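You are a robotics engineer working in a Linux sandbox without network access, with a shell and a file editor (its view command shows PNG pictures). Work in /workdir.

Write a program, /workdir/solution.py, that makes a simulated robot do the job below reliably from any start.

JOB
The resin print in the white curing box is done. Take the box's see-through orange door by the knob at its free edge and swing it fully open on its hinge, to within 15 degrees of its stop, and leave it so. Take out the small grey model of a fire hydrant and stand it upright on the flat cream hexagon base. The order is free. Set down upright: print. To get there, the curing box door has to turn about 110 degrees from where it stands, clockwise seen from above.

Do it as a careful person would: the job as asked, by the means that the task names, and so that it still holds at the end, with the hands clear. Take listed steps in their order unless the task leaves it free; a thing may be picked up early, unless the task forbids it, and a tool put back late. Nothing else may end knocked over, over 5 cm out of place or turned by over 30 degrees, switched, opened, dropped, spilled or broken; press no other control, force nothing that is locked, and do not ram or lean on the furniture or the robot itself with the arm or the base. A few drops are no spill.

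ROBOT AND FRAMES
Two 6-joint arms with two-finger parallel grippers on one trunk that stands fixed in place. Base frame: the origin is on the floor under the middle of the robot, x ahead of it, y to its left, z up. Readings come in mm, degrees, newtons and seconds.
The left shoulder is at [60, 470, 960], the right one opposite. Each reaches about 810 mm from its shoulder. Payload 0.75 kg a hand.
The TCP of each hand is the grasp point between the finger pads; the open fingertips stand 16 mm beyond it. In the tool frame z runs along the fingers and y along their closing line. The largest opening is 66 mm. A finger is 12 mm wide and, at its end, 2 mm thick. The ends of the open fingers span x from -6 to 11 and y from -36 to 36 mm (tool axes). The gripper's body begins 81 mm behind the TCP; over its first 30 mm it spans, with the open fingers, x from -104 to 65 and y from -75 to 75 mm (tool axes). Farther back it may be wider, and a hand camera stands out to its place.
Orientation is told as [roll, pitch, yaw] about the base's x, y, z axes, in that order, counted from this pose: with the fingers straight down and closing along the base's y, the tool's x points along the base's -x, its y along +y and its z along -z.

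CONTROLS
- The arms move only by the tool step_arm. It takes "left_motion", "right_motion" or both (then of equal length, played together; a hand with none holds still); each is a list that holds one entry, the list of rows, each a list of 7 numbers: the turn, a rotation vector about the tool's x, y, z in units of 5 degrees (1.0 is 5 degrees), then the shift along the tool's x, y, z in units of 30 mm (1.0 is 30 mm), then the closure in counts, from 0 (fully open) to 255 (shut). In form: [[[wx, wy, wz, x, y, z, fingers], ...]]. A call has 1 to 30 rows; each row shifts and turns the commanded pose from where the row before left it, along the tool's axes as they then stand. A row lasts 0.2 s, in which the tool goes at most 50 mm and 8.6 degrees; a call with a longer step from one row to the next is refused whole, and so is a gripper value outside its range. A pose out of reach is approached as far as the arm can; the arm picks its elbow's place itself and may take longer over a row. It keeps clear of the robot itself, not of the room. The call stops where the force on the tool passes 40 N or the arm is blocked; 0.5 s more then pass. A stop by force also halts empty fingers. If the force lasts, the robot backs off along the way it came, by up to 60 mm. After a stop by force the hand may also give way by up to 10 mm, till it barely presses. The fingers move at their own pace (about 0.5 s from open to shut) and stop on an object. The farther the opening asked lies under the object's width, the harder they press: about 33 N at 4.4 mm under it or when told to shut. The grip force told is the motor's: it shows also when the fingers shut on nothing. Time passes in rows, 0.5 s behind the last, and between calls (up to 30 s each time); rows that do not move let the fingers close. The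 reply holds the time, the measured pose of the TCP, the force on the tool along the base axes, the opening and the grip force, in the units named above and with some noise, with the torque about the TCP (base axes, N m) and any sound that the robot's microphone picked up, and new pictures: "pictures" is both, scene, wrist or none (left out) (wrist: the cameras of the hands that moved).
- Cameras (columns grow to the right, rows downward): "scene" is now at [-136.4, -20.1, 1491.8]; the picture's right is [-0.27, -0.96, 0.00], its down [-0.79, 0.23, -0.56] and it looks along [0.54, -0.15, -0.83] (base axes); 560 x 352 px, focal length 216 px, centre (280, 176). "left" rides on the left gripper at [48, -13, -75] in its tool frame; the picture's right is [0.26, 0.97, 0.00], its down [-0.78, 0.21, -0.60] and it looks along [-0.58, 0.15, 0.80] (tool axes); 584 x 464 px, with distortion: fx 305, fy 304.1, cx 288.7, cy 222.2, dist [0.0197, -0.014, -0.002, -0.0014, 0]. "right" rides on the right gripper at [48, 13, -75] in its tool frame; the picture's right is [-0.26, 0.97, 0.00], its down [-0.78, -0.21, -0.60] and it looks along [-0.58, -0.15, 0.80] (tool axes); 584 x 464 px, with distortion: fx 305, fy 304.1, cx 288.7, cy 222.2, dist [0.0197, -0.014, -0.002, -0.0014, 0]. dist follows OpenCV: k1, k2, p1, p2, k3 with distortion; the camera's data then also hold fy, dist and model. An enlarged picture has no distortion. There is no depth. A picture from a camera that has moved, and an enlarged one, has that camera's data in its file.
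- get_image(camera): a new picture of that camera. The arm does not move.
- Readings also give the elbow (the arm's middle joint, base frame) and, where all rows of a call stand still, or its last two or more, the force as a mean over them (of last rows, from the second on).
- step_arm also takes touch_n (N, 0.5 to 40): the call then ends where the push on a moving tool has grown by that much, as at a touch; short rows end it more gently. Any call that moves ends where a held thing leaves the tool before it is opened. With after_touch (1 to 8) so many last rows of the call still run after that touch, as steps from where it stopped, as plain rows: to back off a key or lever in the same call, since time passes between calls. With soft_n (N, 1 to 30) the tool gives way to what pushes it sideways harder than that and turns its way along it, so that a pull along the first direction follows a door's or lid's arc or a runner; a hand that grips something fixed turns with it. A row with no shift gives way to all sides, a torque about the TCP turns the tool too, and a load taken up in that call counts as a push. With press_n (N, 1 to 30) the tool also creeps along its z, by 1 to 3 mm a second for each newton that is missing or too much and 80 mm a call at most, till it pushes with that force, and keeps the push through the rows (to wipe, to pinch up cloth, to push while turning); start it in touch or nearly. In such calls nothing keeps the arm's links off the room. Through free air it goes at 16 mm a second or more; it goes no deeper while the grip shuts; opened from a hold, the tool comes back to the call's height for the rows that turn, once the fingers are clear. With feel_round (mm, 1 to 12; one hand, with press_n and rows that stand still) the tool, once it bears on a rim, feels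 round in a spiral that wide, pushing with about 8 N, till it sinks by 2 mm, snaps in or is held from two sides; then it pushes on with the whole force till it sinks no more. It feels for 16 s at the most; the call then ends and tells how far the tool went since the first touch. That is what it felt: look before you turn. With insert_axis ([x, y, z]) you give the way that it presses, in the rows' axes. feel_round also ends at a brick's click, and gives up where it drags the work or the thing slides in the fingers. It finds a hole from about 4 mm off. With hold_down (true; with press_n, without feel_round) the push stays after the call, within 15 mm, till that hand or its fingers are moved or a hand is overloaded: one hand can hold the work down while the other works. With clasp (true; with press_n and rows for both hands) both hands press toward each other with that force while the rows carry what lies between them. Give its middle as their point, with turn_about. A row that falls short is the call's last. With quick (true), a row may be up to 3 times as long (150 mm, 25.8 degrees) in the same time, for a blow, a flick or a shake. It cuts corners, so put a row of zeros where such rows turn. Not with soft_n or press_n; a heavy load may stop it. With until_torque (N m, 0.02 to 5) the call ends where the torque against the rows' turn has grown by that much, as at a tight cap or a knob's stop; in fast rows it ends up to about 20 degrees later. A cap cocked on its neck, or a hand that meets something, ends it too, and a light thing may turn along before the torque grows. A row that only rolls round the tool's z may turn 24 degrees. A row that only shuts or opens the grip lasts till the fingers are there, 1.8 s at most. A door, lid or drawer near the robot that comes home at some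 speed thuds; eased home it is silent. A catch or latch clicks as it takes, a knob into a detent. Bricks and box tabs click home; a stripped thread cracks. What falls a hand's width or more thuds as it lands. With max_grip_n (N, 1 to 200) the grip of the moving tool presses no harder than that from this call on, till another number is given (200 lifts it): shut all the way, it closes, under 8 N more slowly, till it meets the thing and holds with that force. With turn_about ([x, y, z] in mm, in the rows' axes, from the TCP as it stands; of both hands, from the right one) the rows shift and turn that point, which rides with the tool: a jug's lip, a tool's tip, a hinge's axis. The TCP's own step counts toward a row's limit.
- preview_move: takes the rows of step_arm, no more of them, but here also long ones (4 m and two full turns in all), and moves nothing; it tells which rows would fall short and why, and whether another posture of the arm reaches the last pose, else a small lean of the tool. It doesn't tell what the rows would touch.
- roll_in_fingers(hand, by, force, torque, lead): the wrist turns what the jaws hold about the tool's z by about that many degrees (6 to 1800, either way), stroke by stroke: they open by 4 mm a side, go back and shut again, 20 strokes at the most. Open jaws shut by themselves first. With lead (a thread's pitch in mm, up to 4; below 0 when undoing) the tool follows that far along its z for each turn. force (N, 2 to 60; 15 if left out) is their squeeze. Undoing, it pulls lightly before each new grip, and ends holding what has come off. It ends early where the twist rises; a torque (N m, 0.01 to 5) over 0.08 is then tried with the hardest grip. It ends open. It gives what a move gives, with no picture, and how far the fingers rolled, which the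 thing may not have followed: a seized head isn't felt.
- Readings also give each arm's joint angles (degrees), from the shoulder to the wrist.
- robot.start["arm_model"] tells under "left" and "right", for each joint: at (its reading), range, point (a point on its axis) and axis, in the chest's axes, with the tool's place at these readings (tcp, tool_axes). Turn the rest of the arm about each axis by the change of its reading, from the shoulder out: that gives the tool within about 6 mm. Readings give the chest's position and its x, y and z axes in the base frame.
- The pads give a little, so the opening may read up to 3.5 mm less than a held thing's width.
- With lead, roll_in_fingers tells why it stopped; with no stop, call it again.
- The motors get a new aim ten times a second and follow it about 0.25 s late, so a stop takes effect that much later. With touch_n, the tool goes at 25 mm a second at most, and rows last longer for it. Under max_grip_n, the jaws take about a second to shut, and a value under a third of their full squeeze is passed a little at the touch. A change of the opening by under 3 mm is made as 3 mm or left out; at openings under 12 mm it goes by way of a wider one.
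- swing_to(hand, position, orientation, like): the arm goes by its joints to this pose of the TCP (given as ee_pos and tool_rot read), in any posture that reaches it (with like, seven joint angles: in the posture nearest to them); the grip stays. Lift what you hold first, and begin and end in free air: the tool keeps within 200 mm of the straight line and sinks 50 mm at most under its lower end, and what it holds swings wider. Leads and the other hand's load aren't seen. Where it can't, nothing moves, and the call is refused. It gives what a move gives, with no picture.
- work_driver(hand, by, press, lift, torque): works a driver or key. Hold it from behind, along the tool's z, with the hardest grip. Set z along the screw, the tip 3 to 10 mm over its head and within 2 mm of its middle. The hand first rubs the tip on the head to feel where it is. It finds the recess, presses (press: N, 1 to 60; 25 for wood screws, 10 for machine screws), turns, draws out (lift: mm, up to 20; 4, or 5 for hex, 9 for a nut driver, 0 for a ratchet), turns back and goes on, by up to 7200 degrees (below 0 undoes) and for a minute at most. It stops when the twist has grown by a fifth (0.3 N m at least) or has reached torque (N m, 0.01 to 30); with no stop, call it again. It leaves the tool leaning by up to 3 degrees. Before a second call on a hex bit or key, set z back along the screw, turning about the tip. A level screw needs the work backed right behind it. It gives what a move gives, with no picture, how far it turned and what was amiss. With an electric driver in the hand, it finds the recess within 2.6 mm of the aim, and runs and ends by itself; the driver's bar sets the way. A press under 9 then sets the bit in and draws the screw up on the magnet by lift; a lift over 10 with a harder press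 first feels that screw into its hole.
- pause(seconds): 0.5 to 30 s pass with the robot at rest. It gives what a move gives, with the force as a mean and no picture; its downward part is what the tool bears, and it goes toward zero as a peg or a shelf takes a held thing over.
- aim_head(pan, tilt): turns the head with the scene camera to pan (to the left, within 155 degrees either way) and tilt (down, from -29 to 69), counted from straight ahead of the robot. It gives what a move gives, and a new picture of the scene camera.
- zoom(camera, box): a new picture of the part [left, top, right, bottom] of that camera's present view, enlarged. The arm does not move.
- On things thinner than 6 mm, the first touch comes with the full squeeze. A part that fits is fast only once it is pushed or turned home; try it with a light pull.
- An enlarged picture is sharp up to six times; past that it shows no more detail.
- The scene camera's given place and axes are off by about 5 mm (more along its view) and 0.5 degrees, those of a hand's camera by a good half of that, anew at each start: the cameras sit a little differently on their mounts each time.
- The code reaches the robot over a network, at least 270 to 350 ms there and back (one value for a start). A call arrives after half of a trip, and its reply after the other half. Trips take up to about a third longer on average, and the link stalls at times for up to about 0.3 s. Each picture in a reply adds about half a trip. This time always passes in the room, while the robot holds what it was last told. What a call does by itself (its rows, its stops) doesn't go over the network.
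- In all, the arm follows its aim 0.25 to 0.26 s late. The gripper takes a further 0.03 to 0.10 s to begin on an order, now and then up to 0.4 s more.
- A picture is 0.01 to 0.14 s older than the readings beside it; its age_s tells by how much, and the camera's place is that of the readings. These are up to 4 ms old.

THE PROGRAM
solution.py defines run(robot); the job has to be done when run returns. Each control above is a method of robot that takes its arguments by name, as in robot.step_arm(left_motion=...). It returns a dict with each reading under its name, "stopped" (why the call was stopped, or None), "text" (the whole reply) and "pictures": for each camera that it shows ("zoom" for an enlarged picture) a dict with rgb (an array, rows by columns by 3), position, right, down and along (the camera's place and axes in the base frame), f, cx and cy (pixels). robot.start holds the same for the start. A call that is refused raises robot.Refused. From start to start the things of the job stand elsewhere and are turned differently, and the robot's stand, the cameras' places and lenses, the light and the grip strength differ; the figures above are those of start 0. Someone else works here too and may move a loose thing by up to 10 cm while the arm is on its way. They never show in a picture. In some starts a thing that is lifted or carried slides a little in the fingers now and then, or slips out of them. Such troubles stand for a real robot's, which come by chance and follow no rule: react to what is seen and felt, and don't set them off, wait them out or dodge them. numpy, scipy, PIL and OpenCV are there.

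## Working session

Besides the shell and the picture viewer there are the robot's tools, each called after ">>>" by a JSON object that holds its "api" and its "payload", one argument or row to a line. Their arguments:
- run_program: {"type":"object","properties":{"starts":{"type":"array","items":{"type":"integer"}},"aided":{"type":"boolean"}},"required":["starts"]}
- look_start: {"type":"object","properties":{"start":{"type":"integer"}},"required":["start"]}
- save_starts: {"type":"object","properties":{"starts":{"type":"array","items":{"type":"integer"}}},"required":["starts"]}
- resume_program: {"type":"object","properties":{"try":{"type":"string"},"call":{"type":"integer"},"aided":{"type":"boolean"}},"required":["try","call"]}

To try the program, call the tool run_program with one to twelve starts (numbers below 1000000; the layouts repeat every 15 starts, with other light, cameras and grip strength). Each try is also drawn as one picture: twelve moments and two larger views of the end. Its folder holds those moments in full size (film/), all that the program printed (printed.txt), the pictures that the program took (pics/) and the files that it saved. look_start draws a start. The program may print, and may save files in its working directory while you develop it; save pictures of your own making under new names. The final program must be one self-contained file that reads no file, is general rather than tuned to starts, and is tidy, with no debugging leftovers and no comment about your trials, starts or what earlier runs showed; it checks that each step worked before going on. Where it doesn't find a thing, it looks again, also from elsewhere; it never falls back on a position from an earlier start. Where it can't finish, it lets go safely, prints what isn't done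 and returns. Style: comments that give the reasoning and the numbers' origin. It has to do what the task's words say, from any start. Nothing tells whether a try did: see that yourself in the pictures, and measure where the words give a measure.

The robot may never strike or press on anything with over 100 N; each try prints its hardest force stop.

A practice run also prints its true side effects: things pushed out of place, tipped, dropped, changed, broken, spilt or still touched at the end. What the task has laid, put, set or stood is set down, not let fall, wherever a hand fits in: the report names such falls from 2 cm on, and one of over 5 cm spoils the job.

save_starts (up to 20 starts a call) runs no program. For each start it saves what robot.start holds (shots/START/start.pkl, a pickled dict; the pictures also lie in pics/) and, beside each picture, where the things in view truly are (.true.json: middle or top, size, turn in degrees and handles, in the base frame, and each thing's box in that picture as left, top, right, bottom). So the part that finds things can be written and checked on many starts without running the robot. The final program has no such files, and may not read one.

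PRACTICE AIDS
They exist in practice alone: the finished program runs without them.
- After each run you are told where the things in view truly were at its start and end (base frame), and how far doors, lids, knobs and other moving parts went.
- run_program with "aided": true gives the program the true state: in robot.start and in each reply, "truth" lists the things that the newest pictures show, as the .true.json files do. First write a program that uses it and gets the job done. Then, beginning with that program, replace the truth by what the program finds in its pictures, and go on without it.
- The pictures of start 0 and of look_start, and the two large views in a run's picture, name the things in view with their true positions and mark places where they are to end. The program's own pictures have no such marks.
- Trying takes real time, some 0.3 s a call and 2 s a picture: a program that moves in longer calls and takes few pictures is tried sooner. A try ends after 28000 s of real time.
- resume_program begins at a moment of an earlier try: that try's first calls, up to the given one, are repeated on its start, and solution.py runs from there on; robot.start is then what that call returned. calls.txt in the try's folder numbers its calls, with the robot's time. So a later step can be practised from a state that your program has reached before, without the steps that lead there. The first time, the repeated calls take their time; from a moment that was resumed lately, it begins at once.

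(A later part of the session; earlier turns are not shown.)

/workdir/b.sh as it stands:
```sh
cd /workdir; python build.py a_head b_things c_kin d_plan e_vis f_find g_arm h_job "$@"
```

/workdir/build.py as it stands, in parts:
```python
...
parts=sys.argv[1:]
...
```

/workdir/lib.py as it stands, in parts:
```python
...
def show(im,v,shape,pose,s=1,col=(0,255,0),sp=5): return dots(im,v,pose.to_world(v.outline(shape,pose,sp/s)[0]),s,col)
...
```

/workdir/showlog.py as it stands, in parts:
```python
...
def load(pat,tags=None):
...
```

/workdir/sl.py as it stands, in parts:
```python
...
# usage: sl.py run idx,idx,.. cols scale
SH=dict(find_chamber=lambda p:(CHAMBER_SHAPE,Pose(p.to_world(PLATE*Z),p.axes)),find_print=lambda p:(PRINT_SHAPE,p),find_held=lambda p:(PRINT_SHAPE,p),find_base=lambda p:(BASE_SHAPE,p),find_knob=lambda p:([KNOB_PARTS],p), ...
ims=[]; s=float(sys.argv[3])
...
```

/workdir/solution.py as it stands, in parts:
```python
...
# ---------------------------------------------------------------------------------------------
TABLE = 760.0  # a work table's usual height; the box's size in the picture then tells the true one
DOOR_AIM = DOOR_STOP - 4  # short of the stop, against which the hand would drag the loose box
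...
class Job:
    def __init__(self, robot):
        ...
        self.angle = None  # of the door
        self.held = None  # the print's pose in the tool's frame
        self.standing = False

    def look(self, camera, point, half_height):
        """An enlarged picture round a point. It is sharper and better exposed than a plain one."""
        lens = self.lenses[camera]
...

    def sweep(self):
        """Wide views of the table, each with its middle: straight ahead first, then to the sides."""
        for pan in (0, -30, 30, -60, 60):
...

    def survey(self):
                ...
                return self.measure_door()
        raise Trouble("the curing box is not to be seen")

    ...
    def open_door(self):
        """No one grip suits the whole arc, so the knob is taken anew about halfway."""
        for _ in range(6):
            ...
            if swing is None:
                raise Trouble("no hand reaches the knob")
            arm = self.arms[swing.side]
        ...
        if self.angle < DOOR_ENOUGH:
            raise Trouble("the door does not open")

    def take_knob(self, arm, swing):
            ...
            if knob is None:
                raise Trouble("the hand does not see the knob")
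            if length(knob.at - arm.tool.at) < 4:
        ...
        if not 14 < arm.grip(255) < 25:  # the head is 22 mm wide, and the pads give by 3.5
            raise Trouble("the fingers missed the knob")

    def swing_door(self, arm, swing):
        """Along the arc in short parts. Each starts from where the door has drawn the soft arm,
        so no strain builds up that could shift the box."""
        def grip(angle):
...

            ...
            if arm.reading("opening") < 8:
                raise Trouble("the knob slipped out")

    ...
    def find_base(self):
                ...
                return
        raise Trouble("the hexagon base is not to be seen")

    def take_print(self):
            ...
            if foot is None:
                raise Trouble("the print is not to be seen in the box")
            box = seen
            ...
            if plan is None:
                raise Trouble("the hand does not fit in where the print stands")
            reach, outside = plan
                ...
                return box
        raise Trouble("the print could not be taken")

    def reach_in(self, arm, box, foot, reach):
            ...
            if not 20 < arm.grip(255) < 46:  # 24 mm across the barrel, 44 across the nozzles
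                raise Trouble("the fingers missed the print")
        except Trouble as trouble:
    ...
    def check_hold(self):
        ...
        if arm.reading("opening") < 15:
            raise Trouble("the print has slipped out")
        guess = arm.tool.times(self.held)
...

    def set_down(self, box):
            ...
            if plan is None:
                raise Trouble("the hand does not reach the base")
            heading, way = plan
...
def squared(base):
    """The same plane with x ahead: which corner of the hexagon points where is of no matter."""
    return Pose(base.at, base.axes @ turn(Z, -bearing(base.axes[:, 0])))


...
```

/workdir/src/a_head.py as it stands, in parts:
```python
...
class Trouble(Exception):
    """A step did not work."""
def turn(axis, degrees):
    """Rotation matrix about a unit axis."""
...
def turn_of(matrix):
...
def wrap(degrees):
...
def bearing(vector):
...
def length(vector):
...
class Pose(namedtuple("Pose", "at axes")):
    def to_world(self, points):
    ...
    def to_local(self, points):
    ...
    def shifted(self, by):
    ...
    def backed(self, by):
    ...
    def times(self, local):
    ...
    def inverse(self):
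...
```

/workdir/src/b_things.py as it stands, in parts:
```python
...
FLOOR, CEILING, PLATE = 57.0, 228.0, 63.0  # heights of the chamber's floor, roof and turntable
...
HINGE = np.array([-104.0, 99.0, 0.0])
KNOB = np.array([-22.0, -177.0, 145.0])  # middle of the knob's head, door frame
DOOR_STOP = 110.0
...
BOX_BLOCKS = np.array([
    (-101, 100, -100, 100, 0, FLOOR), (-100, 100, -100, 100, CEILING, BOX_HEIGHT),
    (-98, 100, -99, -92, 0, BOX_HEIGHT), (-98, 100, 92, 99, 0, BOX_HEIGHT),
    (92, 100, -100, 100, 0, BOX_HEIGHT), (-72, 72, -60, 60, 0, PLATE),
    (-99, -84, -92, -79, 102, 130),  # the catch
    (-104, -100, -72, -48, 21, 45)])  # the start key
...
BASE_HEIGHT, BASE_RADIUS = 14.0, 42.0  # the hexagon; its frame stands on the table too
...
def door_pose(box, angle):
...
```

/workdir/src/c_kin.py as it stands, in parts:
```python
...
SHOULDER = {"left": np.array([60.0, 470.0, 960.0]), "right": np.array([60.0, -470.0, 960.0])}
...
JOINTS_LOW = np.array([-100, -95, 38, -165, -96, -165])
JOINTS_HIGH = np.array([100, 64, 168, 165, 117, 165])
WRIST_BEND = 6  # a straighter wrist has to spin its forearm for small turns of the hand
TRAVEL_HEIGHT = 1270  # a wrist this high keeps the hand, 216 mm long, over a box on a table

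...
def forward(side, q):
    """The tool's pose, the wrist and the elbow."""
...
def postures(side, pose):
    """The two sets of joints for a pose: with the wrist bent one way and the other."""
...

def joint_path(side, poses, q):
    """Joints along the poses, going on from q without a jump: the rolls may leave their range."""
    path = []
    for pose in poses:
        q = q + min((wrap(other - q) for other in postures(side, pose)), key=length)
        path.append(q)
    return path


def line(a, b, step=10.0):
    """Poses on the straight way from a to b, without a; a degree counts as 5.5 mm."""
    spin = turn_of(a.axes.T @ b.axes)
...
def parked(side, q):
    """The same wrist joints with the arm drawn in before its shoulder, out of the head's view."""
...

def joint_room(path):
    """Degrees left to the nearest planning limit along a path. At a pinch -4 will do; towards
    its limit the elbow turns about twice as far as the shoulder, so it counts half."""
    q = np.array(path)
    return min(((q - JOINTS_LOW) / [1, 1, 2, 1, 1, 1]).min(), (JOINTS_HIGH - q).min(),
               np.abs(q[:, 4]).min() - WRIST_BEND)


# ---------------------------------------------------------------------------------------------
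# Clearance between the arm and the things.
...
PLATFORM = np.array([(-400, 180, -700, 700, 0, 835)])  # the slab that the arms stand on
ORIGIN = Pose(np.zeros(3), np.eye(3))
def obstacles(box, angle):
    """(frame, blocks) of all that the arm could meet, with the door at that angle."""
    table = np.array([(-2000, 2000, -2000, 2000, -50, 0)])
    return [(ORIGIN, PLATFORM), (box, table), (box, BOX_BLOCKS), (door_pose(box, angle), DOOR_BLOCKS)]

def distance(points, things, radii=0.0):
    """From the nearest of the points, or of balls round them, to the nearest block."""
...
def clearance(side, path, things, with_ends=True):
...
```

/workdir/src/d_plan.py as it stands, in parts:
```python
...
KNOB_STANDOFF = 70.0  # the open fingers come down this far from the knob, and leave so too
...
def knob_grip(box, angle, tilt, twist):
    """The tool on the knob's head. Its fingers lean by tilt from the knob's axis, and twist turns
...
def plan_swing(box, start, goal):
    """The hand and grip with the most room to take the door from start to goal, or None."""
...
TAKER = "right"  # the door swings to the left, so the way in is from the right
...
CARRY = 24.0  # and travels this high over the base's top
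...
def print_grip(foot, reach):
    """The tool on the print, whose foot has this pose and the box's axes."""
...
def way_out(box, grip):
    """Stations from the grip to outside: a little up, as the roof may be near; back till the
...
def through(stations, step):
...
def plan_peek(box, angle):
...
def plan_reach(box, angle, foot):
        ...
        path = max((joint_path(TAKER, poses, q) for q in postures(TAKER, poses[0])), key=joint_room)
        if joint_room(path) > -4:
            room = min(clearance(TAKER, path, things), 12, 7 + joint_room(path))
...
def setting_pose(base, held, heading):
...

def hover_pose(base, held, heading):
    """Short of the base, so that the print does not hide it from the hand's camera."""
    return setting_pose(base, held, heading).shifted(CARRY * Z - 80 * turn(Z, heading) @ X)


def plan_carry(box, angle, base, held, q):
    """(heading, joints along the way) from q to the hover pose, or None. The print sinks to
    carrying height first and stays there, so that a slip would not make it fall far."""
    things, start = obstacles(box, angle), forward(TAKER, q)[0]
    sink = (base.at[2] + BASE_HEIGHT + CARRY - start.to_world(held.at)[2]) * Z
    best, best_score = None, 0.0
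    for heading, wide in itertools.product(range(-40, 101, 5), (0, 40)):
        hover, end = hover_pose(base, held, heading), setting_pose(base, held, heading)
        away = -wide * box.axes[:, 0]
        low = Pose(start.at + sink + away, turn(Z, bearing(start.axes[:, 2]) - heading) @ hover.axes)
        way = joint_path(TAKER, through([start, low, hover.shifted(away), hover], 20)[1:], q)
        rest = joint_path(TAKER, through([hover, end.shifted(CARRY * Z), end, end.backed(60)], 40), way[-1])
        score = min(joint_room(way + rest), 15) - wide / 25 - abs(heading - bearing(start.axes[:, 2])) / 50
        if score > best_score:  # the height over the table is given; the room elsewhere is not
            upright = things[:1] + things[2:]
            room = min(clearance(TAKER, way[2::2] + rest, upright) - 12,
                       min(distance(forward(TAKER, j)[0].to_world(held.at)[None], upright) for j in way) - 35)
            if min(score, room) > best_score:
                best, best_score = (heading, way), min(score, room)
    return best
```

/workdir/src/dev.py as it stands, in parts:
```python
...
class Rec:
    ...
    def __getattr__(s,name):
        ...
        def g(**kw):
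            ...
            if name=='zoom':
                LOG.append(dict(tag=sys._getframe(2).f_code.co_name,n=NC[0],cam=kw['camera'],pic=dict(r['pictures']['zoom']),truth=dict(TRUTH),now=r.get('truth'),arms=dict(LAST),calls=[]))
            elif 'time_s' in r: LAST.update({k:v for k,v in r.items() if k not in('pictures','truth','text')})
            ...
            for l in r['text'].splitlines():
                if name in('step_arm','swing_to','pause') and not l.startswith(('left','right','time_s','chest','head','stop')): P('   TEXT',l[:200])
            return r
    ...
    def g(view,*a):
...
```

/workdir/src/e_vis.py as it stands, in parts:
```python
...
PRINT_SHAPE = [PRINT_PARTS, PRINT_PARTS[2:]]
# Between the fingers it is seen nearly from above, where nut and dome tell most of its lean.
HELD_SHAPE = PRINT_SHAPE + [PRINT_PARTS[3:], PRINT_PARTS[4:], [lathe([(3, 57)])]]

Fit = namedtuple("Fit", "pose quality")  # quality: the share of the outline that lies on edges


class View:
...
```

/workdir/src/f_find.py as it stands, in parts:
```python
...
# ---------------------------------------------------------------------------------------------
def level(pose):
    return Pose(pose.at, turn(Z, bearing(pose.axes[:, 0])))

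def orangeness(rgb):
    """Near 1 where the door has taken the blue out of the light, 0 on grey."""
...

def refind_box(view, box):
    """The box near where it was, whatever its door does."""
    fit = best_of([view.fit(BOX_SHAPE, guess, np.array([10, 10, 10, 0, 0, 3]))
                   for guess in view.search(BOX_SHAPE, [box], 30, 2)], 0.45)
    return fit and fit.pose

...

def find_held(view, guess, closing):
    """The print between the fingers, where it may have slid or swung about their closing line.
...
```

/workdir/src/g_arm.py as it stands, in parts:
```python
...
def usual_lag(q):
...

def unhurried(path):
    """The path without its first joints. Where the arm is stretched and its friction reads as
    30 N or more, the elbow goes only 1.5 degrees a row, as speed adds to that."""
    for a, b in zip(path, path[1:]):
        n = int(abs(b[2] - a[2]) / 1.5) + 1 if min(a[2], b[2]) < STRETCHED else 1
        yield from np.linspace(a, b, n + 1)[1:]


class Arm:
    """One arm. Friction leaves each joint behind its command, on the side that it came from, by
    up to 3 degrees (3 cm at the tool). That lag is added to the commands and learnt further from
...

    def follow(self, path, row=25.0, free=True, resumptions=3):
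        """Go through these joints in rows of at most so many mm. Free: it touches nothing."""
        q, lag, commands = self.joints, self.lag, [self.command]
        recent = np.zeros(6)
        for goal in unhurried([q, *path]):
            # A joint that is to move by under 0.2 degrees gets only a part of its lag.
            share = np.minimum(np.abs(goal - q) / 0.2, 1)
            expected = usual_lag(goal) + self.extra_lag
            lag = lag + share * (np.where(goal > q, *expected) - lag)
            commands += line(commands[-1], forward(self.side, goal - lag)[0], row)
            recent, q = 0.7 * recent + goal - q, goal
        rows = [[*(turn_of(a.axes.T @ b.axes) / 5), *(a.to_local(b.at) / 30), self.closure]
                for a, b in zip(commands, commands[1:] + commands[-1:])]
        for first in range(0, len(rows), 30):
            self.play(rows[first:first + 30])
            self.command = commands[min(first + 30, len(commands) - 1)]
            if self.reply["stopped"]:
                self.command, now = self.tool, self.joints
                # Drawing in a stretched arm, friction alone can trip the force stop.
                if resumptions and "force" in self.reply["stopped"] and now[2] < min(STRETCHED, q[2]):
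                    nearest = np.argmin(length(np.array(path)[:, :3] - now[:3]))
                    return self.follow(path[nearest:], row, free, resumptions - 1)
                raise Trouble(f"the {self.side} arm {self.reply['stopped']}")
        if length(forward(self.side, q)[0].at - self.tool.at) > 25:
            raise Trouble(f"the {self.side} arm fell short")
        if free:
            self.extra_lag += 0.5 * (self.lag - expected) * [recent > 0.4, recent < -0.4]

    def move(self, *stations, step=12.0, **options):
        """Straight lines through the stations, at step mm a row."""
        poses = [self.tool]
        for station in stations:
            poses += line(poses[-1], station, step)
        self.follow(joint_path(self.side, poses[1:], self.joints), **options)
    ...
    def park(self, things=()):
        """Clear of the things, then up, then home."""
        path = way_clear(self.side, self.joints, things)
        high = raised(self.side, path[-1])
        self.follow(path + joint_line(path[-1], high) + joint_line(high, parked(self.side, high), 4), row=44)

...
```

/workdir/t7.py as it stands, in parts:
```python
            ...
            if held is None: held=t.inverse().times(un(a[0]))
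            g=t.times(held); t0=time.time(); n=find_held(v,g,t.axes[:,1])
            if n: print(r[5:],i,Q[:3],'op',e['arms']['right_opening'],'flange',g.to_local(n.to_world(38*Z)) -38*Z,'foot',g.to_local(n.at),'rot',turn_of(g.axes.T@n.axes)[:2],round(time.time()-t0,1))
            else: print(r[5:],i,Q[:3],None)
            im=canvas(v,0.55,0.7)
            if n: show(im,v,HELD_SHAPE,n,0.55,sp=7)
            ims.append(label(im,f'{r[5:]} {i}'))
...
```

View /workdir/tmp/m.png

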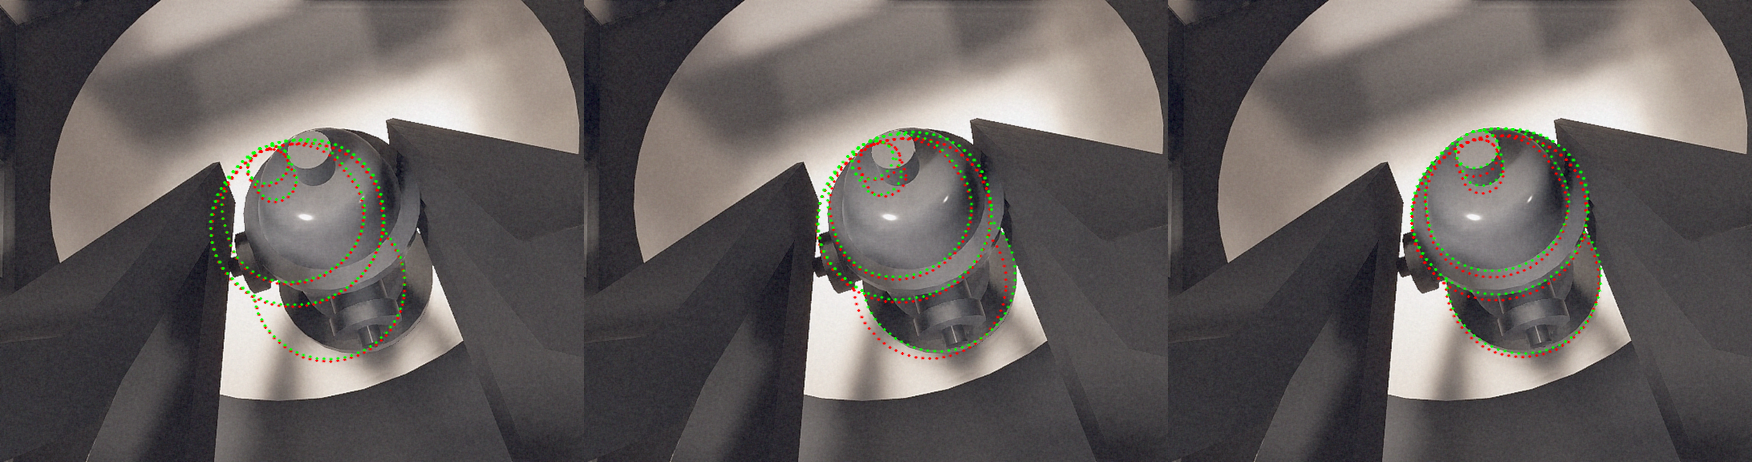

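```bash
cd /workdir; python - <<'E'
def sub(f,a,b,n=1):
    s=open(f).read(); assert s.count(a)>=1,(f,a); open(f,'w').write(s.replace(a,b,n))
sub('/workdir/src/e_vis.py',"""# Between the fingers it is seen nearly from above, where nut and dome tell most of its lean.
HELD_SHAPE = PRINT_SHAPE + [PRINT_PARTS[3:], PRINT_PARTS[4:], [lathe([(3, 57)])]]
""","""# Between the fingers it is seen nearly from above, where nut and dome tell most of its lean.
# This shape's frame stands in the flange, where the fingers hold it.
FLANGE = Pose(38 * Z, np.eye(3))
HELD_SHAPE = [[FLANGE.to_local(part) for part in layer]
              for layer in PRINT_SHAPE + [PRINT_PARTS[3:], PRINT_PARTS[4:], [lathe([(3, 57)])]]]
""")
f='/workdir/src/f_find.py'
s=open(f).read(); a=s.index('def find_held')
s=s[:a]+'''def find_held(view, foot, closing):
    """The print between the fingers, where it may have slid or swung about their closing line.
    A fit away from the guess has to be clearly better than one at it."""
    def fit(pose):
        return view.fit(HELD_SHAPE, pose, np.full(6, 2.0), (12, 8, 6, 4, 3, 2, 2))

    guess, others = foot.times(FLANGE), []
    same = fit(guess)
    for angle in range(-32, 33, 8) if same.quality < 0.62 else ():
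        poses = [Pose(guess.at, turn(closing, angle) @ guess.axes)]
        for reach, distances in ((16, (-4, 0, 4, 8, 12)), (3, (-2, 0, 2))):  # anew, for parallax
            poses = poses and view.search(HELD_SHAPE, view.nearer_and_farther(poses[0], distances), reach, 1, 2.5)
        others += map(fit, poses)
    best = best_of(others, max(same.quality + 0.08, 0.45)) or best_of([same], 0.35)
    return best and best.pose.times(FLANGE.inverse())
'''
open(f,'w').write(s)
sub('/workdir/t7.py','show(im,v,HELD_SHAPE,n,','show(im,v,HELD_SHAPE,n.times(FLANGE),')
sub('/workdir/t7.py',"g=t.times(held);","g=t.times(held); g=perturb(g,t) if len(sys.argv)>2 else g;")
sub('/workdir/t7.py',"ims=[]","""ims=[]; rng=np.random.default_rng(0)
def perturb(g,t):
    f=g.times(FLANGE); return Pose(f.at+rng.uniform(-5,5,3)+rng.uniform(0,6)*Z,turn(t.axes[:,1],rng.uniform(-25,25))@f.axes).times(FLANGE.inverse())""")
sub('/workdir/t7.py',"            if n: print","            g=t.times(held)\n            if n: print")
sub('/workdir/sl.py',"find_held=lambda p:(PRINT_SHAPE,p)","find_held=lambda p:(HELD_SHAPE,p.times(FLANGE))")
E
python t7.py '017*' | cut -c1-150; echo; python t7.py '01[237]*' p | cut -c1-150
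```

```text
017_start1 18 [0.72] op 31.2 flange [-0.2  0.4 -0.4] foot [ 0.   0.2 -0.4] rot [-0.4 -0.3] 0.1
017_start1 19 [0.65] op 31.2 flange [-0.1  0.4 -0.2] foot [ 0.3  0.  -0.2] rot [-0.6 -0.6] 0.1
017_start1 20 [0.67] op 31.0 flange [-0.2  0.   0.1] foot [-0.1 -0.8  0.1] rot [-1.2 -0.1] 0.1
017_start1 22 [0.7] op 31.0 flange [ 0.   0.4 -0.4] foot [ 0.5 -0.2 -0.4] rot [-1.  -0.7] 0.1
017_start1 24 [0.66] op 31.0 flange [ 0.6  0.3 -0.3] foot [ 1.1 -0.4 -0.3] rot [-1.1 -0.7] 0.1
017_start3 18 [0.73] op 32.8 flange [0.6 2.1 0.6] foot [0.6 2.1 0.6] rot [ 0. -0.] 0.1
017_start3 19 [0.7] op 32.8 flange [0.5 1.7 1.1] foot [0.7 1.8 1.1] rot [ 0.  -0.2] 0.1
017_start4 20 [0.69] op 30.4 flange [-0.9 -1.   0.1] foot [-0.4 -1.8  0.1] rot [-1.2 -0.7] 0.1
017_start4 21 [0.65, 0.5, 0.45] op 26.8 flange [-1.2  1.1 -0.3] foot [-0.5 -2.5 -0.1] rot [-5.4 -1.2] 1.8
017_start5 24 [0.65] op 32.3 flange [ 0.3 -0.3 -0.1] foot [ 0.3 -0.1 -0.1] rot [0.3 0. ] 0.1
017_start5 25 [0.68] op 32.3 flange [-0.1 -0.6  0.3] foot [ 0.1 -0.5  0.3] rot [ 0.3 -0.2] 0.1
017_start5 26 [0.72] op 31.0 flange [ 0.8 -0.2  1.6] foot [-0.5 -3.3  1.8] rot [-4.6  1.9] 0.1
017_start7 20 [0.73] op 31.7 flange [ 0.3 -0.5  0.3] foot [ 0.2 -0.3  0.3] rot [0.2 0.2] 0.1
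017_start7 21 [0.71] op 31.7 flange [ 0.2 -0.   0.3] foot [0.3 0.3 0.3] rot [ 0.4 -0.1] 0.1
017_start7 22 [0.71] op 31.7 flange [ 0.3 -0.1 -0.2] foot [ 0.3 -0.  -0.2] rot [ 0.2 -0. ] 0.1
017_start8 19 [0.73, 0.42, 0.39] op 33.5 flange [ 0.1 -6.4  1.1] foot [-0.  -6.6  1.1] rot [-0.3  0.2] 1.8
017_start8 20 [0.69, 0.41, 0.39] op 33.5 flange [ 0.1 -5.5  1.2] foot [ 0.4 -5.7  1.2] rot [-0.4 -0.5] 2.0

012_start6 31 [0.71, 0.67, 0.48] op 25.2 flange [-1.4  0.5  1.5] foot [-0.6  0.6  1.5] rot [ 0.2 -1.2] 1.8
012_start6 32 [0.66, 0.41, 0.4] op 25.2 flange [-1.2  0.5  1.5] foot [0.1 0.7 1.5] rot [ 0.4 -1.9] 1.8
012_start6 33 [0.64, 0.44, 0.41] op 25.2 flange [-0.8  0.4  1.2] foot [0.4 0.7 1.2] rot [ 0.4 -1.8] 1.7
012_start6 35 [0.62, 0.62, 0.38] op 25.2 flange [-1.3  0.7  1.2] foot [-0.1  0.9  1.2] rot [ 0.4 -1.8] 1.9
012_start6 37 [0.63, 0.63, 0.39] op 25.2 flange [-0.7  0.8  0.6] foot [0.6 1.1 0.6] rot [ 0.4 -1.8] 2.1
013_start0 19 [0.71, 0.71, 0.47] op 31.0 flange [0.2 0.9 0.4] foot [0.9 1.1 0.4] rot [ 0.4 -1.1] 2.0
013_start0 20 [0.68, 0.47, 0.46] op 31.0 flange [0.1 0.9 1.2] foot [1.  1.1 1.2] rot [ 0.2 -1.4] 1.8
013_start0 21 [0.74, 0.74, 0.52] op 31.0 flange [-0.4  0.8  0.9] foot [0.4 0.9 0.9] rot [ 0.1 -1.2] 2.0
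013_start0 23 [0.74, 0.56, 0.51] op 31.0 flange [-0.5  0.9  0.7] foot [0.3 0.9 0.7] rot [ 0.1 -1.2] 1.9
013_start1 23 [0.58, 0.52, 0.49] op 31.2 flange [-1.7 -0.   1.2] foot [-1.  -0.6  1.2] rot [-0.9 -1. ] 2.0
013_start2 19 [0.65, 0.51, 0.48] op 31.5 flange [ 0.1 -3.5  0.2] foot [ 0.1 -4.   0.2] rot [-0.8 -0.1] 2.0
013_start2 20 [0.68, 0.4, 0.4] op 31.5 flange [ 0.5 -3.3 -0.1] foot [ 0.9 -3.8 -0.1] rot [-0.7 -0.6] 2.0
013_start2 21 [0.6, 0.59, 0.39] op 31.5 flange [ 1.2 -2.5 -0.5] foot [ 1.5 -3.1 -0.5] rot [-0.9 -0.4] 1.9
013_start2 23 [0.71, 0.7, 0.39] op 31.5 flange [ 0.9 -2.7 -0.6] foot [ 1.3 -3.4 -0.6] rot [-1.1 -0.6] 2.1
017_start1 18 [0.72, 0.58, 0.55] op 31.2 flange [-0.2  0.4 -0.5] foot [ 0.   0.2 -0.5] rot [-0.4 -0.3] 1.9
017_start1 19 [0.65, 0.65, 0.46] op 31.2 flange [-0.1  0.4 -0.2] foot [ 0.3  0.  -0.2] rot [-0.6 -0.6] 2.1
017_start1 20 [0.67, 0.66, 0.45] op 31.0 flange [-0.2  0.   0.1] foot [-0.1 -0.8  0.1] rot [-1.2 -0.1] 2.0
017_start1 22 [0.7, 0.7, 0.46] op 31.0 flange [ 0.   0.4 -0.4] foot [ 0.5 -0.2 -0.4] rot [-1.  -0.7] 1.9
017_start1 24 [0.67, 0.53, 0.5] op 31.0 flange [ 0.6  0.4 -0.4] foot [ 1.1 -0.4 -0.4] rot [-1.1 -0.7] 1.8
017_start3 18 [0.73, 0.73, 0.42] op 32.8 flange [0.6 2.1 0.6] foot [0.6 2.1 0.6] rot [ 0. -0.] 2.0
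017_start3 19 [0.72, 0.7, 0.4] op 32.8 flange [0.9 1.9 0.8] foot [1.4 2.2 0.8] rot [ 0.4 -0.7] 2.1
017_start4 20 [0.69, 0.48, 0.4] op 30.4 flange [-0.9 -1.   0.2] foot [-0.4 -1.8  0.2] rot [-1.2 -0.8] 1.9
017_start4 21 [0.5, 0.45, 0.42] op 26.8 flange [ 2.2  1.  -8.4] foot [11.4  2.4 -7.3] rot [  2.  -14.1] 1.8
017_start5 24 [0.66, 0.66, 0.46] op 32.3 flange [ 0.2 -0.3 -0. ] foot [ 0.2 -0.2 -0. ] rot [0.3 0. ] 1.9
017_start5 25 [0.69, 0.69, 0.41] op 32.3 flange [-0.1 -0.6  0.3] foot [ 0.1 -0.5  0.3] rot [ 0.3 -0.2] 2.0
017_start5 26 [0.7, 0.37, 0.34] op 31.0 flange [ 0.8 -0.2  1.6] foot [-0.4 -3.3  1.8] rot [-4.7  1.8] 1.9
017_start7 20 [0.74, 0.72, 0.45] op 31.7 flange [ 0.3 -0.5  0.2] foot [ 0.3 -0.3  0.2] rot [0.2 0.1] 1.9
017_start7 21 [0.71, 0.55, 0.43] op 31.7 flange [ 0.2 -0.   0.3] foot [0.3 0.3 0.3] rot [ 0.4 -0.1] 1.9
017_start7 22 [0.7] op 31.7 flange [ 0.3 -0.1 -0.2] foot [ 0.3  0.  -0.2] rot [ 0.2 -0. ] 0.1
017_start8 19 [0.72, 0.71, 0.43] op 33.5 flange [ 0.1 -6.4  1.1] foot [-0.1 -6.6  1.1] rot [-0.3  0.2] 2.0
017_start8 20 [0.7, 0.69, 0.39] op 33.5 flange [ 0.1 -5.5  1.2] foot [ 0.4 -5.7  1.2] rot [-0.4 -0.5] 2.1
```

```bash
cd /workdir; tail -12 runs/017_start5/calls.txt | cut -c1-260; python - <<'E'
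from lib import *
L=load('017_start5'); print({k:v for k,v in L[-1]['arms'].items() if k.startswith('right') or not k.startswith('left')})
E
```

```text
74 167.7 s step_arm
75 168.0 s zoom
76 170.2 s step_arm
77 175.3 s step_arm
78 175.7 s zoom
79 180.4 s step_arm
80 180.8 s zoom
81 181.8 s zoom
82 184.3 s step_arm
83 184.6 s zoom
84 185.2 s zoom
85 185.7 s zoom
{'stopped': None, 'time_s': 184.3, 'right_ee_pos': [567.5, -216.0, 830.2], 'right_tool_rot': [-1.3, 45.7, -160.3], 'right_wrist_force': [-11.2, -3.4, 7.8], 'right_torque': [-0.2, -0.17, -0.19], 'right_opening': 31.0, 'right_grasp_force': 33.4, 'right_joint angles': [28.3, 32.6, 0.0, 102.1, -92.4, 4.8, -81.7], 'right_elbow': [247.0, -370.1, 1180.9], 'chest position': [-0.1, -0.0, 960.0], 'chest axes': [[1.0, 0.0, 0.0], [0.0, 1.0, 0.0], [0.0, 0.0, 1.0]], 'head pan, tilt': [0.0, 44.0], "right joints allow a turn about the tool's z of": [270.0, -100.0], 'right_mean force': [10.54, 6.52, -10.16], 'right hand out of reach, approached as far as the arm can': "row 5 (row 5: the arm can't take that pose from this posture; short by 5.0 mm and 2.0 degrees)"}
```

```bash
cd /workdir; python - <<'E'
def sub(f,a,b,n=1):
    s=open(f).read(); assert s.count(a)>=1,(f,a); open(f,'w').write(s.replace(a,b,n))
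def between(f,a,b,new):
    s=open(f).read(); i=s.index(a); j=s.index(b,i) if b else len(s); open(f,'w').write(s[:i]+new+s[j:])
f='src/c_kin.py'
between(f,'def joint_path','def line(','''def joint_path(side, poses, q):
    """Joints along the poses, going on from q. Like the arm itself, it keeps the wrist bent the
    same way and makes no jump: the rolls may leave their range."""
    path = []
    for pose in poses:
        q = q + wrap(postures(side, pose)[int(q[4] < 0)] - q)
        path.append(q)
    return path


''')
between(f,'def joint_room','# -----','''def joint_room(path):
    """Degrees left to the nearest planning limit along a path. The elbow counts half, as it turns
    twice as far as the shoulder when the arm stretches; a wrist too straight counts threefold."""
    q = np.array(path)
    bend = np.abs(q[:, 4]).min() - WRIST_BEND
    return min(((q - JOINTS_LOW) / [1, 1, 2, 1, 1, 1]).min(), (JOINTS_HIGH - q).min(), bend, 3 * bend)


''')
sub(f,"TRAVEL_HEIGHT = 1270","PINCH = -4  # how far a plan may go past these limits where nothing else serves\nTRAVEL_HEIGHT = 1270")
f='src/d_plan.py'
sub(f,"joint_room(path) > -4","joint_room(path) > PINCH")
between(f,'def hover_pose',None,'''def hover_pose(base, held, heading):
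    """Short of the base, so that the print does not hide it from the hand's camera."""
    return setting_pose(base, held, heading).shifted(CARRY * Z - 95 * turn(Z, heading) @ X)


def plan_carry(box, angle, base, held, q):
    """(heading, joints along the way) from q to the hover pose, or None. The print sinks to
    carrying height first and stays there, so that a slip would not make it fall far."""
    start = forward(TAKER, q)[0]
    things = obstacles(box, angle)[1:]  # the height over the table is given by the base
    sink = (base.at[2] + BASE_HEIGHT + CARRY - start.to_world(held.at)[2]) * Z
    best, best_score = None, -np.inf
    for heading, wide in itertools.product(range(-40, 101, 5), (0, 40)):
        hover, end = hover_pose(base, held, heading), setting_pose(base, held, heading)
        away, swing = -wide * box.axes[:, 0], wrap(bearing(start.axes[:, 2]) - heading)
        low = Pose(start.at + sink + away, turn(Z, swing) @ hover.axes)
        way = joint_path(TAKER, through([start, low, hover.shifted(away), hover], 20)[1:], q)
        rest = joint_path(TAKER, through([hover, end.shifted(CARRY * Z), end, end.backed(60)], 40), way[-1])
        room, cost = min(joint_room(way + rest), 15), wide / 25 + abs(swing) / 50
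        if room > PINCH and room - cost > best_score:
            feet = np.array([forward(TAKER, joints)[0].to_world(held.at) for joints in way])
            room = min(room, clearance(TAKER, way[2::2] + rest, things) - 12, distance(feet, things) - 35)
            if room > PINCH and room - cost > best_score:
                best, best_score = (heading, way), room - cost
    return best
''')
f='src/c_kin.py'
sub(f,"return [(ORIGIN, PLATFORM), (box, table), (box, BOX_BLOCKS),","return [(box, table), (ORIGIN, PLATFORM), (box, BOX_BLOCKS),")
sub(f,'''"""(frame, blocks) of all that the arm could meet, with the door at that angle."""''','''"""(frame, blocks) of all that the arm could meet: the table first, the door last."""''')
f='src/g_arm.py'
between(f,'def unhurried','class Arm','''def unhurried(path):
    """The path without its first joints, in steps that the arm can take: 10 degrees of the
    forearm's roll, and on a stretched arm, where friction reads as 30 N or more and speed adds
    to it, 1.5 degrees of the elbow."""
    for a, b in zip(path, path[1:]):
        elbow = abs(b[2] - a[2]) / 1.5 if min(a[2], b[2]) < STRETCHED else 0
        yield from np.linspace(a, b, int(max(elbow, abs(b[3] - a[3]) / 10)) + 2)[1:]


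''')
between(f,'    def follow(','    def move(','''    def follow(self, path, row=25.0, free=True, resumptions=3):
        """Go through these joints in rows of at most so many mm. Free: it touches nothing."""
        q, lag, recent = self.joints, self.lag, np.zeros(6)
        commands, aims = [self.command], [q]
        for goal in unhurried([q, *path]):
            # A joint that is to move by under 0.2 degrees gets only a part of its lag.
            share = np.minimum(np.abs(goal - q) / 0.2, 1)
            expected = usual_lag(goal) + self.extra_lag
            lag = lag + share * (np.where(goal > q, *expected) - lag)
            commands += line(commands[-1], forward(self.side, goal - lag)[0], row)
            aims += [goal] * (len(commands) - len(aims))
            recent, q = 0.7 * recent + goal - q, goal
        rows = [[*(turn_of(a.axes.T @ b.axes) / 5), *(a.to_local(b.at) / 30), self.closure]
                for a, b in zip(commands, commands[1:] + commands[-1:])]
        for first in range(0, len(rows), 30):
            self.play(rows[first:first + 30])
            self.command = commands[min(first + 30, len(commands) - 1)]
            reached = np.argmin(length((np.array(aims) - self.joints) * [1, 1, 1, 0.1, 1, 0.1]))
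            if self.reply["stopped"]:
                self.command = self.tool  # as the robot does after a stop
                # Drawing in a stretched arm, friction alone can trip the force stop.
                if resumptions and self.joints[2] < min(STRETCHED, q[2]):
                    return self.follow(aims[reached:], row, free, resumptions - 1)
                raise Trouble(f"the {self.side} arm {self.reply['stopped']}")
            if "out of reach" in self.reply["text"]:  # such a row ends the call
                self.command = commands[reached]
                if length(forward(self.side, q)[0].at - self.tool.at) > 10:
                    raise Trouble(f"the {self.side} arm fell short")
                return
        if free:
            self.extra_lag += 0.5 * (self.lag - expected) * [recent > 0.4, recent < -0.4]

''')
f='src/f_find.py'
between(f,'def level(','def orangeness','')
sub(f,"max(same.quality + 0.08, 0.45)","max(same.quality + 0.08, 0.55)")
sub(f,'''def refind_box(view, box):
    """The box near where it was, whatever its door does."""
    fit = best_of([view.fit(BOX_SHAPE, guess, np.array([10, 10, 10, 0, 0, 3]))
                   for guess in view.search(BOX_SHAPE, [box], 30, 2)], 0.45)
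''','''def refind_box(view, box, reach):
    """The box within reach of where it was, whatever its door does."""
    fit = best_of([view.fit(BOX_SHAPE, Pose(view.on_plane(guess.at, box), box.axes), np.array([10, 10, 10, 0, 0, 3]))
                   for guess in view.search(BOX_SHAPE, [box], reach, 3)], 0.45)
''')
E
cat > src/h_job.py <<'E'


# ---------------------------------------------------------------------------------------------
# The job.
# ---------------------------------------------------------------------------------------------
TABLE = 760.0  # a work table's usual height; the box's size in the picture then tells the true one
DOOR_AIM = DOOR_STOP - 4  # short of the stop, against which the hand would drag the loose box
DOOR_ENOUGH = DOOR_STOP - 11  # the job allows 15 degrees, and the measure is good to about 3
OFF_CENTRE = 17.0  # up to this, all of the print's foot is on the hexagon


class Job:
    def __init__(self, robot):
        self.robot = robot
        self.arms = {side: Arm(robot, side) for side in SHOULDER}
        self.taker = self.arms[TAKER]
        self.lenses = {name: View.of(picture) for name, picture in robot.start["pictures"].items()}
        self.mounts = {side: arm.tool.inverse().times(self.lenses[side].camera)
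                       for side, arm in self.arms.items()}
        self.box = self.base = None  # as the head sees them
        self.chamber = None  # the box as the taking hand last saw it
        self.way_back = []  # stations in the box's frame, while that hand is inside
        self.angle = 0.0  # of the door
        self.held = None  # the print's pose in the tool's frame
        self.standing = False

    def work(self):
        """Look at how things stand and do what is missing; True if nothing was."""
        self.clear_hands()
        self.survey()
        self.open_door()
        self.find_base()
        if self.check_standing():
            return True
        self.take_print()
        self.set_down()
        return False

    def clear_hands(self):
        """From any state: put down what is held, let go, back off and park."""
        if self.held and self.taker.reading("opening") > 15:
            self.put_aside()
        self.held = None
        for arm in self.arms.values():
            if arm.closure:
                arm.grip(0)
                if not self.way_back:
                    arm.move(arm.tool.backed(KNOB_STANDOFF))
        self.leave_box()
        for arm in self.arms.values():
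            arm.park(obstacles(self.box, self.angle) if self.box else ())

    # --- Looking ---

    def look(self, camera, point, half_height):
        """An enlarged picture round a point. It is sharper and better exposed than a plain one."""
        lens = self.lenses[camera]
        if camera in self.arms:
            lens.camera = self.arms[camera].tool.times(self.mounts[camera])
        half = lens.size * min(half_height / max(lens.pixel_size(point), 1e-3) / lens.size[1], 0.5)
        middle = np.clip(lens.project(point), half, lens.size - half)
        window = np.round(np.r_[middle - half, middle + half]).astype(int).tolist()
        return View.of(self.robot.zoom(camera=camera, box=window)["pictures"]["zoom"])

    def sweep(self):
        """Wide views of the table, each with its middle: straight ahead first, then to the sides."""
        for pan in (0, -30, 30, -60, 60):
            self.lenses["scene"] = View.of(self.robot.aim_head(pan=pan, tilt=44)["pictures"]["scene"])
            middle = turn(Z, pan) @ [570, -80, self.box.at[2] if self.box else TABLE]
            yield self.look("scene", middle + 70 * Z, 330), middle

    def survey(self):
        """The box and its door. Where the door's edges do not show, the angle stays as it was:
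        0 from the orange face by which the box is found, later as the hand has felt it."""
        self.box = self.box or next(filter(None, (find_box(*seen, 300) for seen in self.sweep())), None)
        if self.box is None:
            raise Trouble("the curing box is not to be seen")
        for half_height, reach in ((230, 30), (300, 120)):
            view = self.look("scene", self.box.to_world([-100, 20, 130]), half_height)
            self.box = refind_box(view, self.box, reach) or self.box
            angle = find_door(view, self.box)
            if angle is not None:
                self.angle = max(angle, 0.0)
                return

    def find_base(self):
        for view, middle in self.sweep():
            rough = find_base(view, middle, 380, 5, 0)
            if rough:
                self.base = find_base(self.look("scene", rough.at, 90), rough.at, 30, 5, 0) or rough
                return
        raise Trouble("the hexagon base is not to be seen")

    def check_standing(self):
        top = self.base.shifted(BASE_HEIGHT * Z)
        foot = find_print(self.look("scene", top.at + 20 * Z, 90), top, 20)
        self.standing = bool(foot) and length(top.to_local(foot.at)[:2]) < OFF_CENTRE
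        return self.standing

    # --- The door ---

    def open_door(self):
        """No one grip suits the whole arc, so the knob is taken anew about halfway."""
        for _ in range(4):
            if self.angle >= DOOR_ENOUGH:
                return
            goals = (52, 40, 30) if self.angle < 20 else (DOOR_AIM, DOOR_AIM - 4, self.angle + 25)
            swing = next(filter(None, (plan_swing(self.box, self.angle, min(goal, DOOR_AIM))
                                       for goal in goals)), None)
            if swing is None:
                raise Trouble("no hand reaches the knob")
            arm = self.arms[swing.side]
            arm.set_out(swing.joints)
            self.take_knob(arm, swing)
            self.swing_door(arm, swing)
            self.clear_hands()
            self.survey()
        if self.angle < DOOR_ENOUGH:
            raise Trouble("the door does not open")

    def take_knob(self, arm, swing):
        grip = knob_grip(self.box, self.angle, swing.tilt, swing.twist)
        knob = Pose(grip.at, door_pose(self.box, self.angle).axes)
        for back in (25, 0, 0, 0):
            knob = (find_knob(self.look(arm.side, knob.at, 55), knob, 40)
                    or find_knob(self.look(arm.side, knob.at, 90), knob, 70))
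            if knob is None:
                raise Trouble("the hand does not see the knob")
            if length(knob.at - arm.tool.at) < 4:
                break
            arm.move(Pose(knob.at, grip.axes).backed(back))
        if not 14 < arm.grip(255) < 25:  # the head is 22 mm wide, and the pads give by 3.5
            raise Trouble("the fingers missed the knob")

    def swing_door(self, arm, swing):
        """Along the arc in short parts. Each starts from where the door has drawn the soft arm,
        so no strain builds up that could shift the box."""
        def grip(angle):
            return knob_grip(self.box, angle, swing.tilt, swing.twist)

        misreading = arm.tool.at - grip(self.angle).at
        for _ in range(8):
            knob = self.box.to_local(arm.tool.at - misreading) - HINGE
            self.angle = wrap(bearing(KNOB) - bearing(knob))
            left = swing.goal - self.angle
            if left < 3:
                break
            off = arm.tool.at - grip(self.angle).at
            part = np.linspace(0, left / np.ceil(left / 20), 7)[1:]
            arc = [grip(self.angle + more).shifted(off) for more in part]
            arm.follow(joint_path(arm.side, arc, arm.joints), free=False)
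            if arm.reading("opening") < 8:
                raise Trouble("the knob slipped out")

    # --- Taking the print ---

    def take_print(self):
        """Ends with the print in the fingers, outside the box."""
        arm, self.chamber = self.taker, self.box
        for _ in range(4):
            arm.go(plan_peek(self.chamber, self.angle), obstacles(self.chamber, self.angle))
            view = self.look(TAKER, self.chamber.to_world([-10, 0, PLATE + 15]), 110)
            box = find_chamber(view, self.chamber, 25, 5)
            foot = box and find_print(view, Pose(box.to_world(PLATE * Z), box.axes), 65)
            if foot is None:
                raise Trouble("the print is not to be seen in the box")
            self.chamber = box
            plan = plan_reach(box, self.angle, foot)
            if plan is None:
                raise Trouble("the hand does not fit in where the print stands")
            reach, outside = plan
            arm.go(outside, obstacles(box, self.angle))
            if self.reach_in(box.to_local(foot.at), reach):
                return self.bring_out()
            print("The print is not where it stood; backing out to look again.")
            self.leave_box()
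        raise Trouble("the print could not be taken")

    def reach_in(self, planned, reach):
        """In by short steps with a look after each, and grip; False if the print has moved."""
        arm, spot = self.taker, planned
        stations = way_out(ORIGIN, print_grip(Pose(planned, np.eye(3)), reach))
        steps = through(stations[:1:-1], 45)[1:] + [stations[0]] * 2
        self.way_back = stations[2:]
        for step in [None] + steps:
            if step:
                arm.settle(self.chamber.times(step.shifted(spot - planned)))
            view = self.look(TAKER, self.chamber.to_world(spot + [-15, 0, 10]), 80)
            box = self.chamber = find_chamber(view, self.chamber, 8, 2) or self.chamber
            foot = find_print(view, Pose(box.to_world(spot), box.axes), 0)
            if foot:
                spot = box.to_local(foot.at)
            if length(spot - planned) > 8 or not foot and view.shows(box.to_world(spot + 45 * Z)):
                return False
        self.grip_print(Pose(box.to_world(spot), box.axes))
        return True

    def grip_print(self, foot):
        if not 20 < self.taker.grip(255) < 46:  # 24 mm across the barrel, 44 across the nozzles
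            raise Trouble("the fingers missed the print")
        self.held = self.taker.tool.inverse().times(foot)
        self.check_hold()

    def bring_out(self):
        stations = way_out(self.chamber, self.taker.tool)
        self.taker.settle(stations[1], 2.0)
        self.taker.move(*stations[2:], step=8.0)
        self.way_back = []
        self.check_hold()

    def leave_box(self):
        if self.way_back:
            depth = self.chamber.to_local(self.taker.tool.at)[0]
            stations = [pose for pose in self.way_back[:-1] if pose.at[0] < depth] + self.way_back[-1:]
            self.taker.move(*map(self.chamber.times, stations), step=8.0)
            self.way_back = []

    def check_hold(self):
        """The print may have slid in the fingers; its place in them is measured anew."""
        arm = self.taker
        if arm.reading("opening") < 15:
            raise Trouble("the print has slipped out")
        guess = arm.tool.times(self.held)
        seen = find_held(self.look(TAKER, guess.to_world(35 * Z), 42), guess, arm.tool.axes[:, 1])
        if seen:
            self.held = arm.tool.inverse().times(seen)

    # --- Setting it down ---

    def set_down(self):
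        arm = self.taker
        misreading = self.chamber.to_world(PLATE * Z) - self.box.to_world(PLATE * Z)
        base = Pose(self.base.at + misreading, np.eye(3))
        for doubted in (False, False, True, True):
            plan = plan_carry(self.chamber, self.angle, base, self.held, arm.joints)
            if plan is None:
                raise Trouble("the hand does not reach the base")
            heading, way = plan
            held = self.held
            arm.follow(way, row=20)
            self.check_hold()
            seen = find_base(self.look(TAKER, base.at, 130), base.at, 130, 20, 3)
            if seen is None:
                self.find_base()
                base = Pose(self.base.at + misreading, np.eye(3))
                continue
            moved, base = length(seen.at - base.at), squared(seen)
            if moved > 35 or length(self.held.at - held.at) > 8:
                continue
            arm.move(setting_pose(base, self.held, heading).shifted(CARRY * Z))
            arm.settle(setting_pose(base, self.held, heading).shifted(12 * Z))
            self.check_hold()
            find_base_edge(self.look(TAKER, base.to_world(BASE_HEIGHT * Z), 70), seen)
            self.release(setting_pose(base, self.held, heading))
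            return
        raise Trouble("the hand does not find the base")

    def release(self, end):
        """Down to end and on in short steps till the hand stays behind; let go and back off."""
        arm = self.taker
        for depth in (2, 5, 8, 11, 14):
            arm.move(end.shifted(-depth * Z), step=4.0, free=False)
            if arm.tool.at[2] - end.at[2] + depth > 2:
                break
        arm.grip(0)
        self.held = None
        if not self.way_back:
            arm.move(arm.tool.backed(60), step=8.0)

    def put_aside(self):
        pass


def squared(base):
    """The same plane with x ahead: which corner of the hexagon points where is of no matter."""
    return Pose(base.at, base.axes @ turn(Z, -bearing(base.axes[:, 0])))


def run(robot):
    job = Job(robot)
    for _ in range(3):
        try:
            if job.work():
                print("The door is open, and the print stands on the base.")
                return
        except (Trouble, robot.Refused) as trouble:
            print(f"Trouble: {trouble}.")
            job.look(TAKER, job.taker.tool.at, 1000)
            job.look("scene", job.taker.tool.at, 200)
E
cat >> src/f_find.py <<'E'


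def find_base_edge(view, base):
    fit = best_of([view.fit(BASE_SHAPE, base, np.array([4, 4, 2, 0, 0, 1]), (16, 12, 8, 6, 4, 3, 2))], 0)
    return fit.pose
E
python - <<'E'
def sub(f,a,b,n=1):
    s=open(f).read(); assert s.count(a)>=1,(f,a); open(f,'w').write(s.replace(a,b,n))
sub('/workdir/src/g_arm.py','''        """Clear of the things, then up, then home."""
''','''        """Clear of the things, then up, then home."""
        if np.abs(self.joints - parked(self.side, self.joints)).max() < 3:
            return
''')
sub('/workdir/src/dev.py',"if name in('step_arm','swing_to','pause') and not l.startswith(('left','right','time_s','chest','head','stop'))","if name in('step_arm','swing_to','pause') and ('reach' in l or not l.startswith(('left','right','time_s','chest','head','stop')))")
E
sh b.sh dev; python t3.py | cut -c1-200
```

```text
1200 lines
0 [  56    7  118 -100   24  -66] (-5, 30, 38, 0) [  51   28  111 -154   21  -20] 11 42 (10, [34, 28, 115, -125, 24, -37], 13, 10) 1.2
1 [ 31   8 117  96  26  68] (5, 36, 38, 0) [ 41  27 108 140  12  34] 6 40 (35, [4, 39, 94, 95, 25, 65], 19, 8) 0.9
2 [ 74  30  83 -68  67 -76] (0, 36, 38, 0) [ 67  44  75 -64  56 -76] 18 40 (25, [41, 20, 134, -153, 29, -14], 17, 12) 1.2
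3 [ 31   8 117  96  26  68] (5, 36, 38, 0) [ 41  27 108 140  12  34] 6 40 (50, [11, 37, 97, 92, 31, 62], 14, 8) 0.9
4 [ 64   9 115 -92  30 -69] (-5, 36, 38, 0) [  57   28  106 -117   16  -52] 10 40 (0, [30, 32, 107, -110, 25, -49], 18, 11) 1.0
6 [ 70  13 109 -74  60 -67] (0, 36, 38, 0) [ 62  30 102 -76  47 -62] 31 40 (-5, [37, 15, 145, -124, 41, -21], 19, 17) 1.1
7 [ 33  15 106  90  25  76] (5, 42, 38, 0) [ 41  34  91  41  10 133] 4 38 (50, [6, 42, 84, 66, 34, 86], 18, 1) 1.0
8 [  56    7  118 -100   24  -66] (-5, 30, 38, 0) [  51   28  111 -154   21  -20] 11 42 (25, [42, 21, 131, -150, 28, -17], 11, 10) 1.2
10 [ 61  17 104 -87  28 -77] (-5, 36, 38, 0) [ 56  35  93 -94  13 -76] 7 40 (10, [38, 31, 110, -116, 25, -44], 15, 7) 1.0
11 [ 66  24  92 -72  59 -75] (0, 36, 38, 0) [ 60  40  83 -69  49 -75] 22 40 (-5, [30, 24, 125, -119, 32, -34], 20, 23) 1.1
12 [ 31   8 117  96  26  68] (5, 36, 38, 0) [ 41  27 108 140  12  34] 6 40 (55, [12, 38, 96, 88, 34, 63], 14, 8) 1.0
14 [  56    7  118 -100   24  -66] (-5, 30, 38, 0) [  51   28  111 -154   21  -20] 11 42 (-5, [22, 33, 106, -112, 23, -49], 19, 10) 1.1
```

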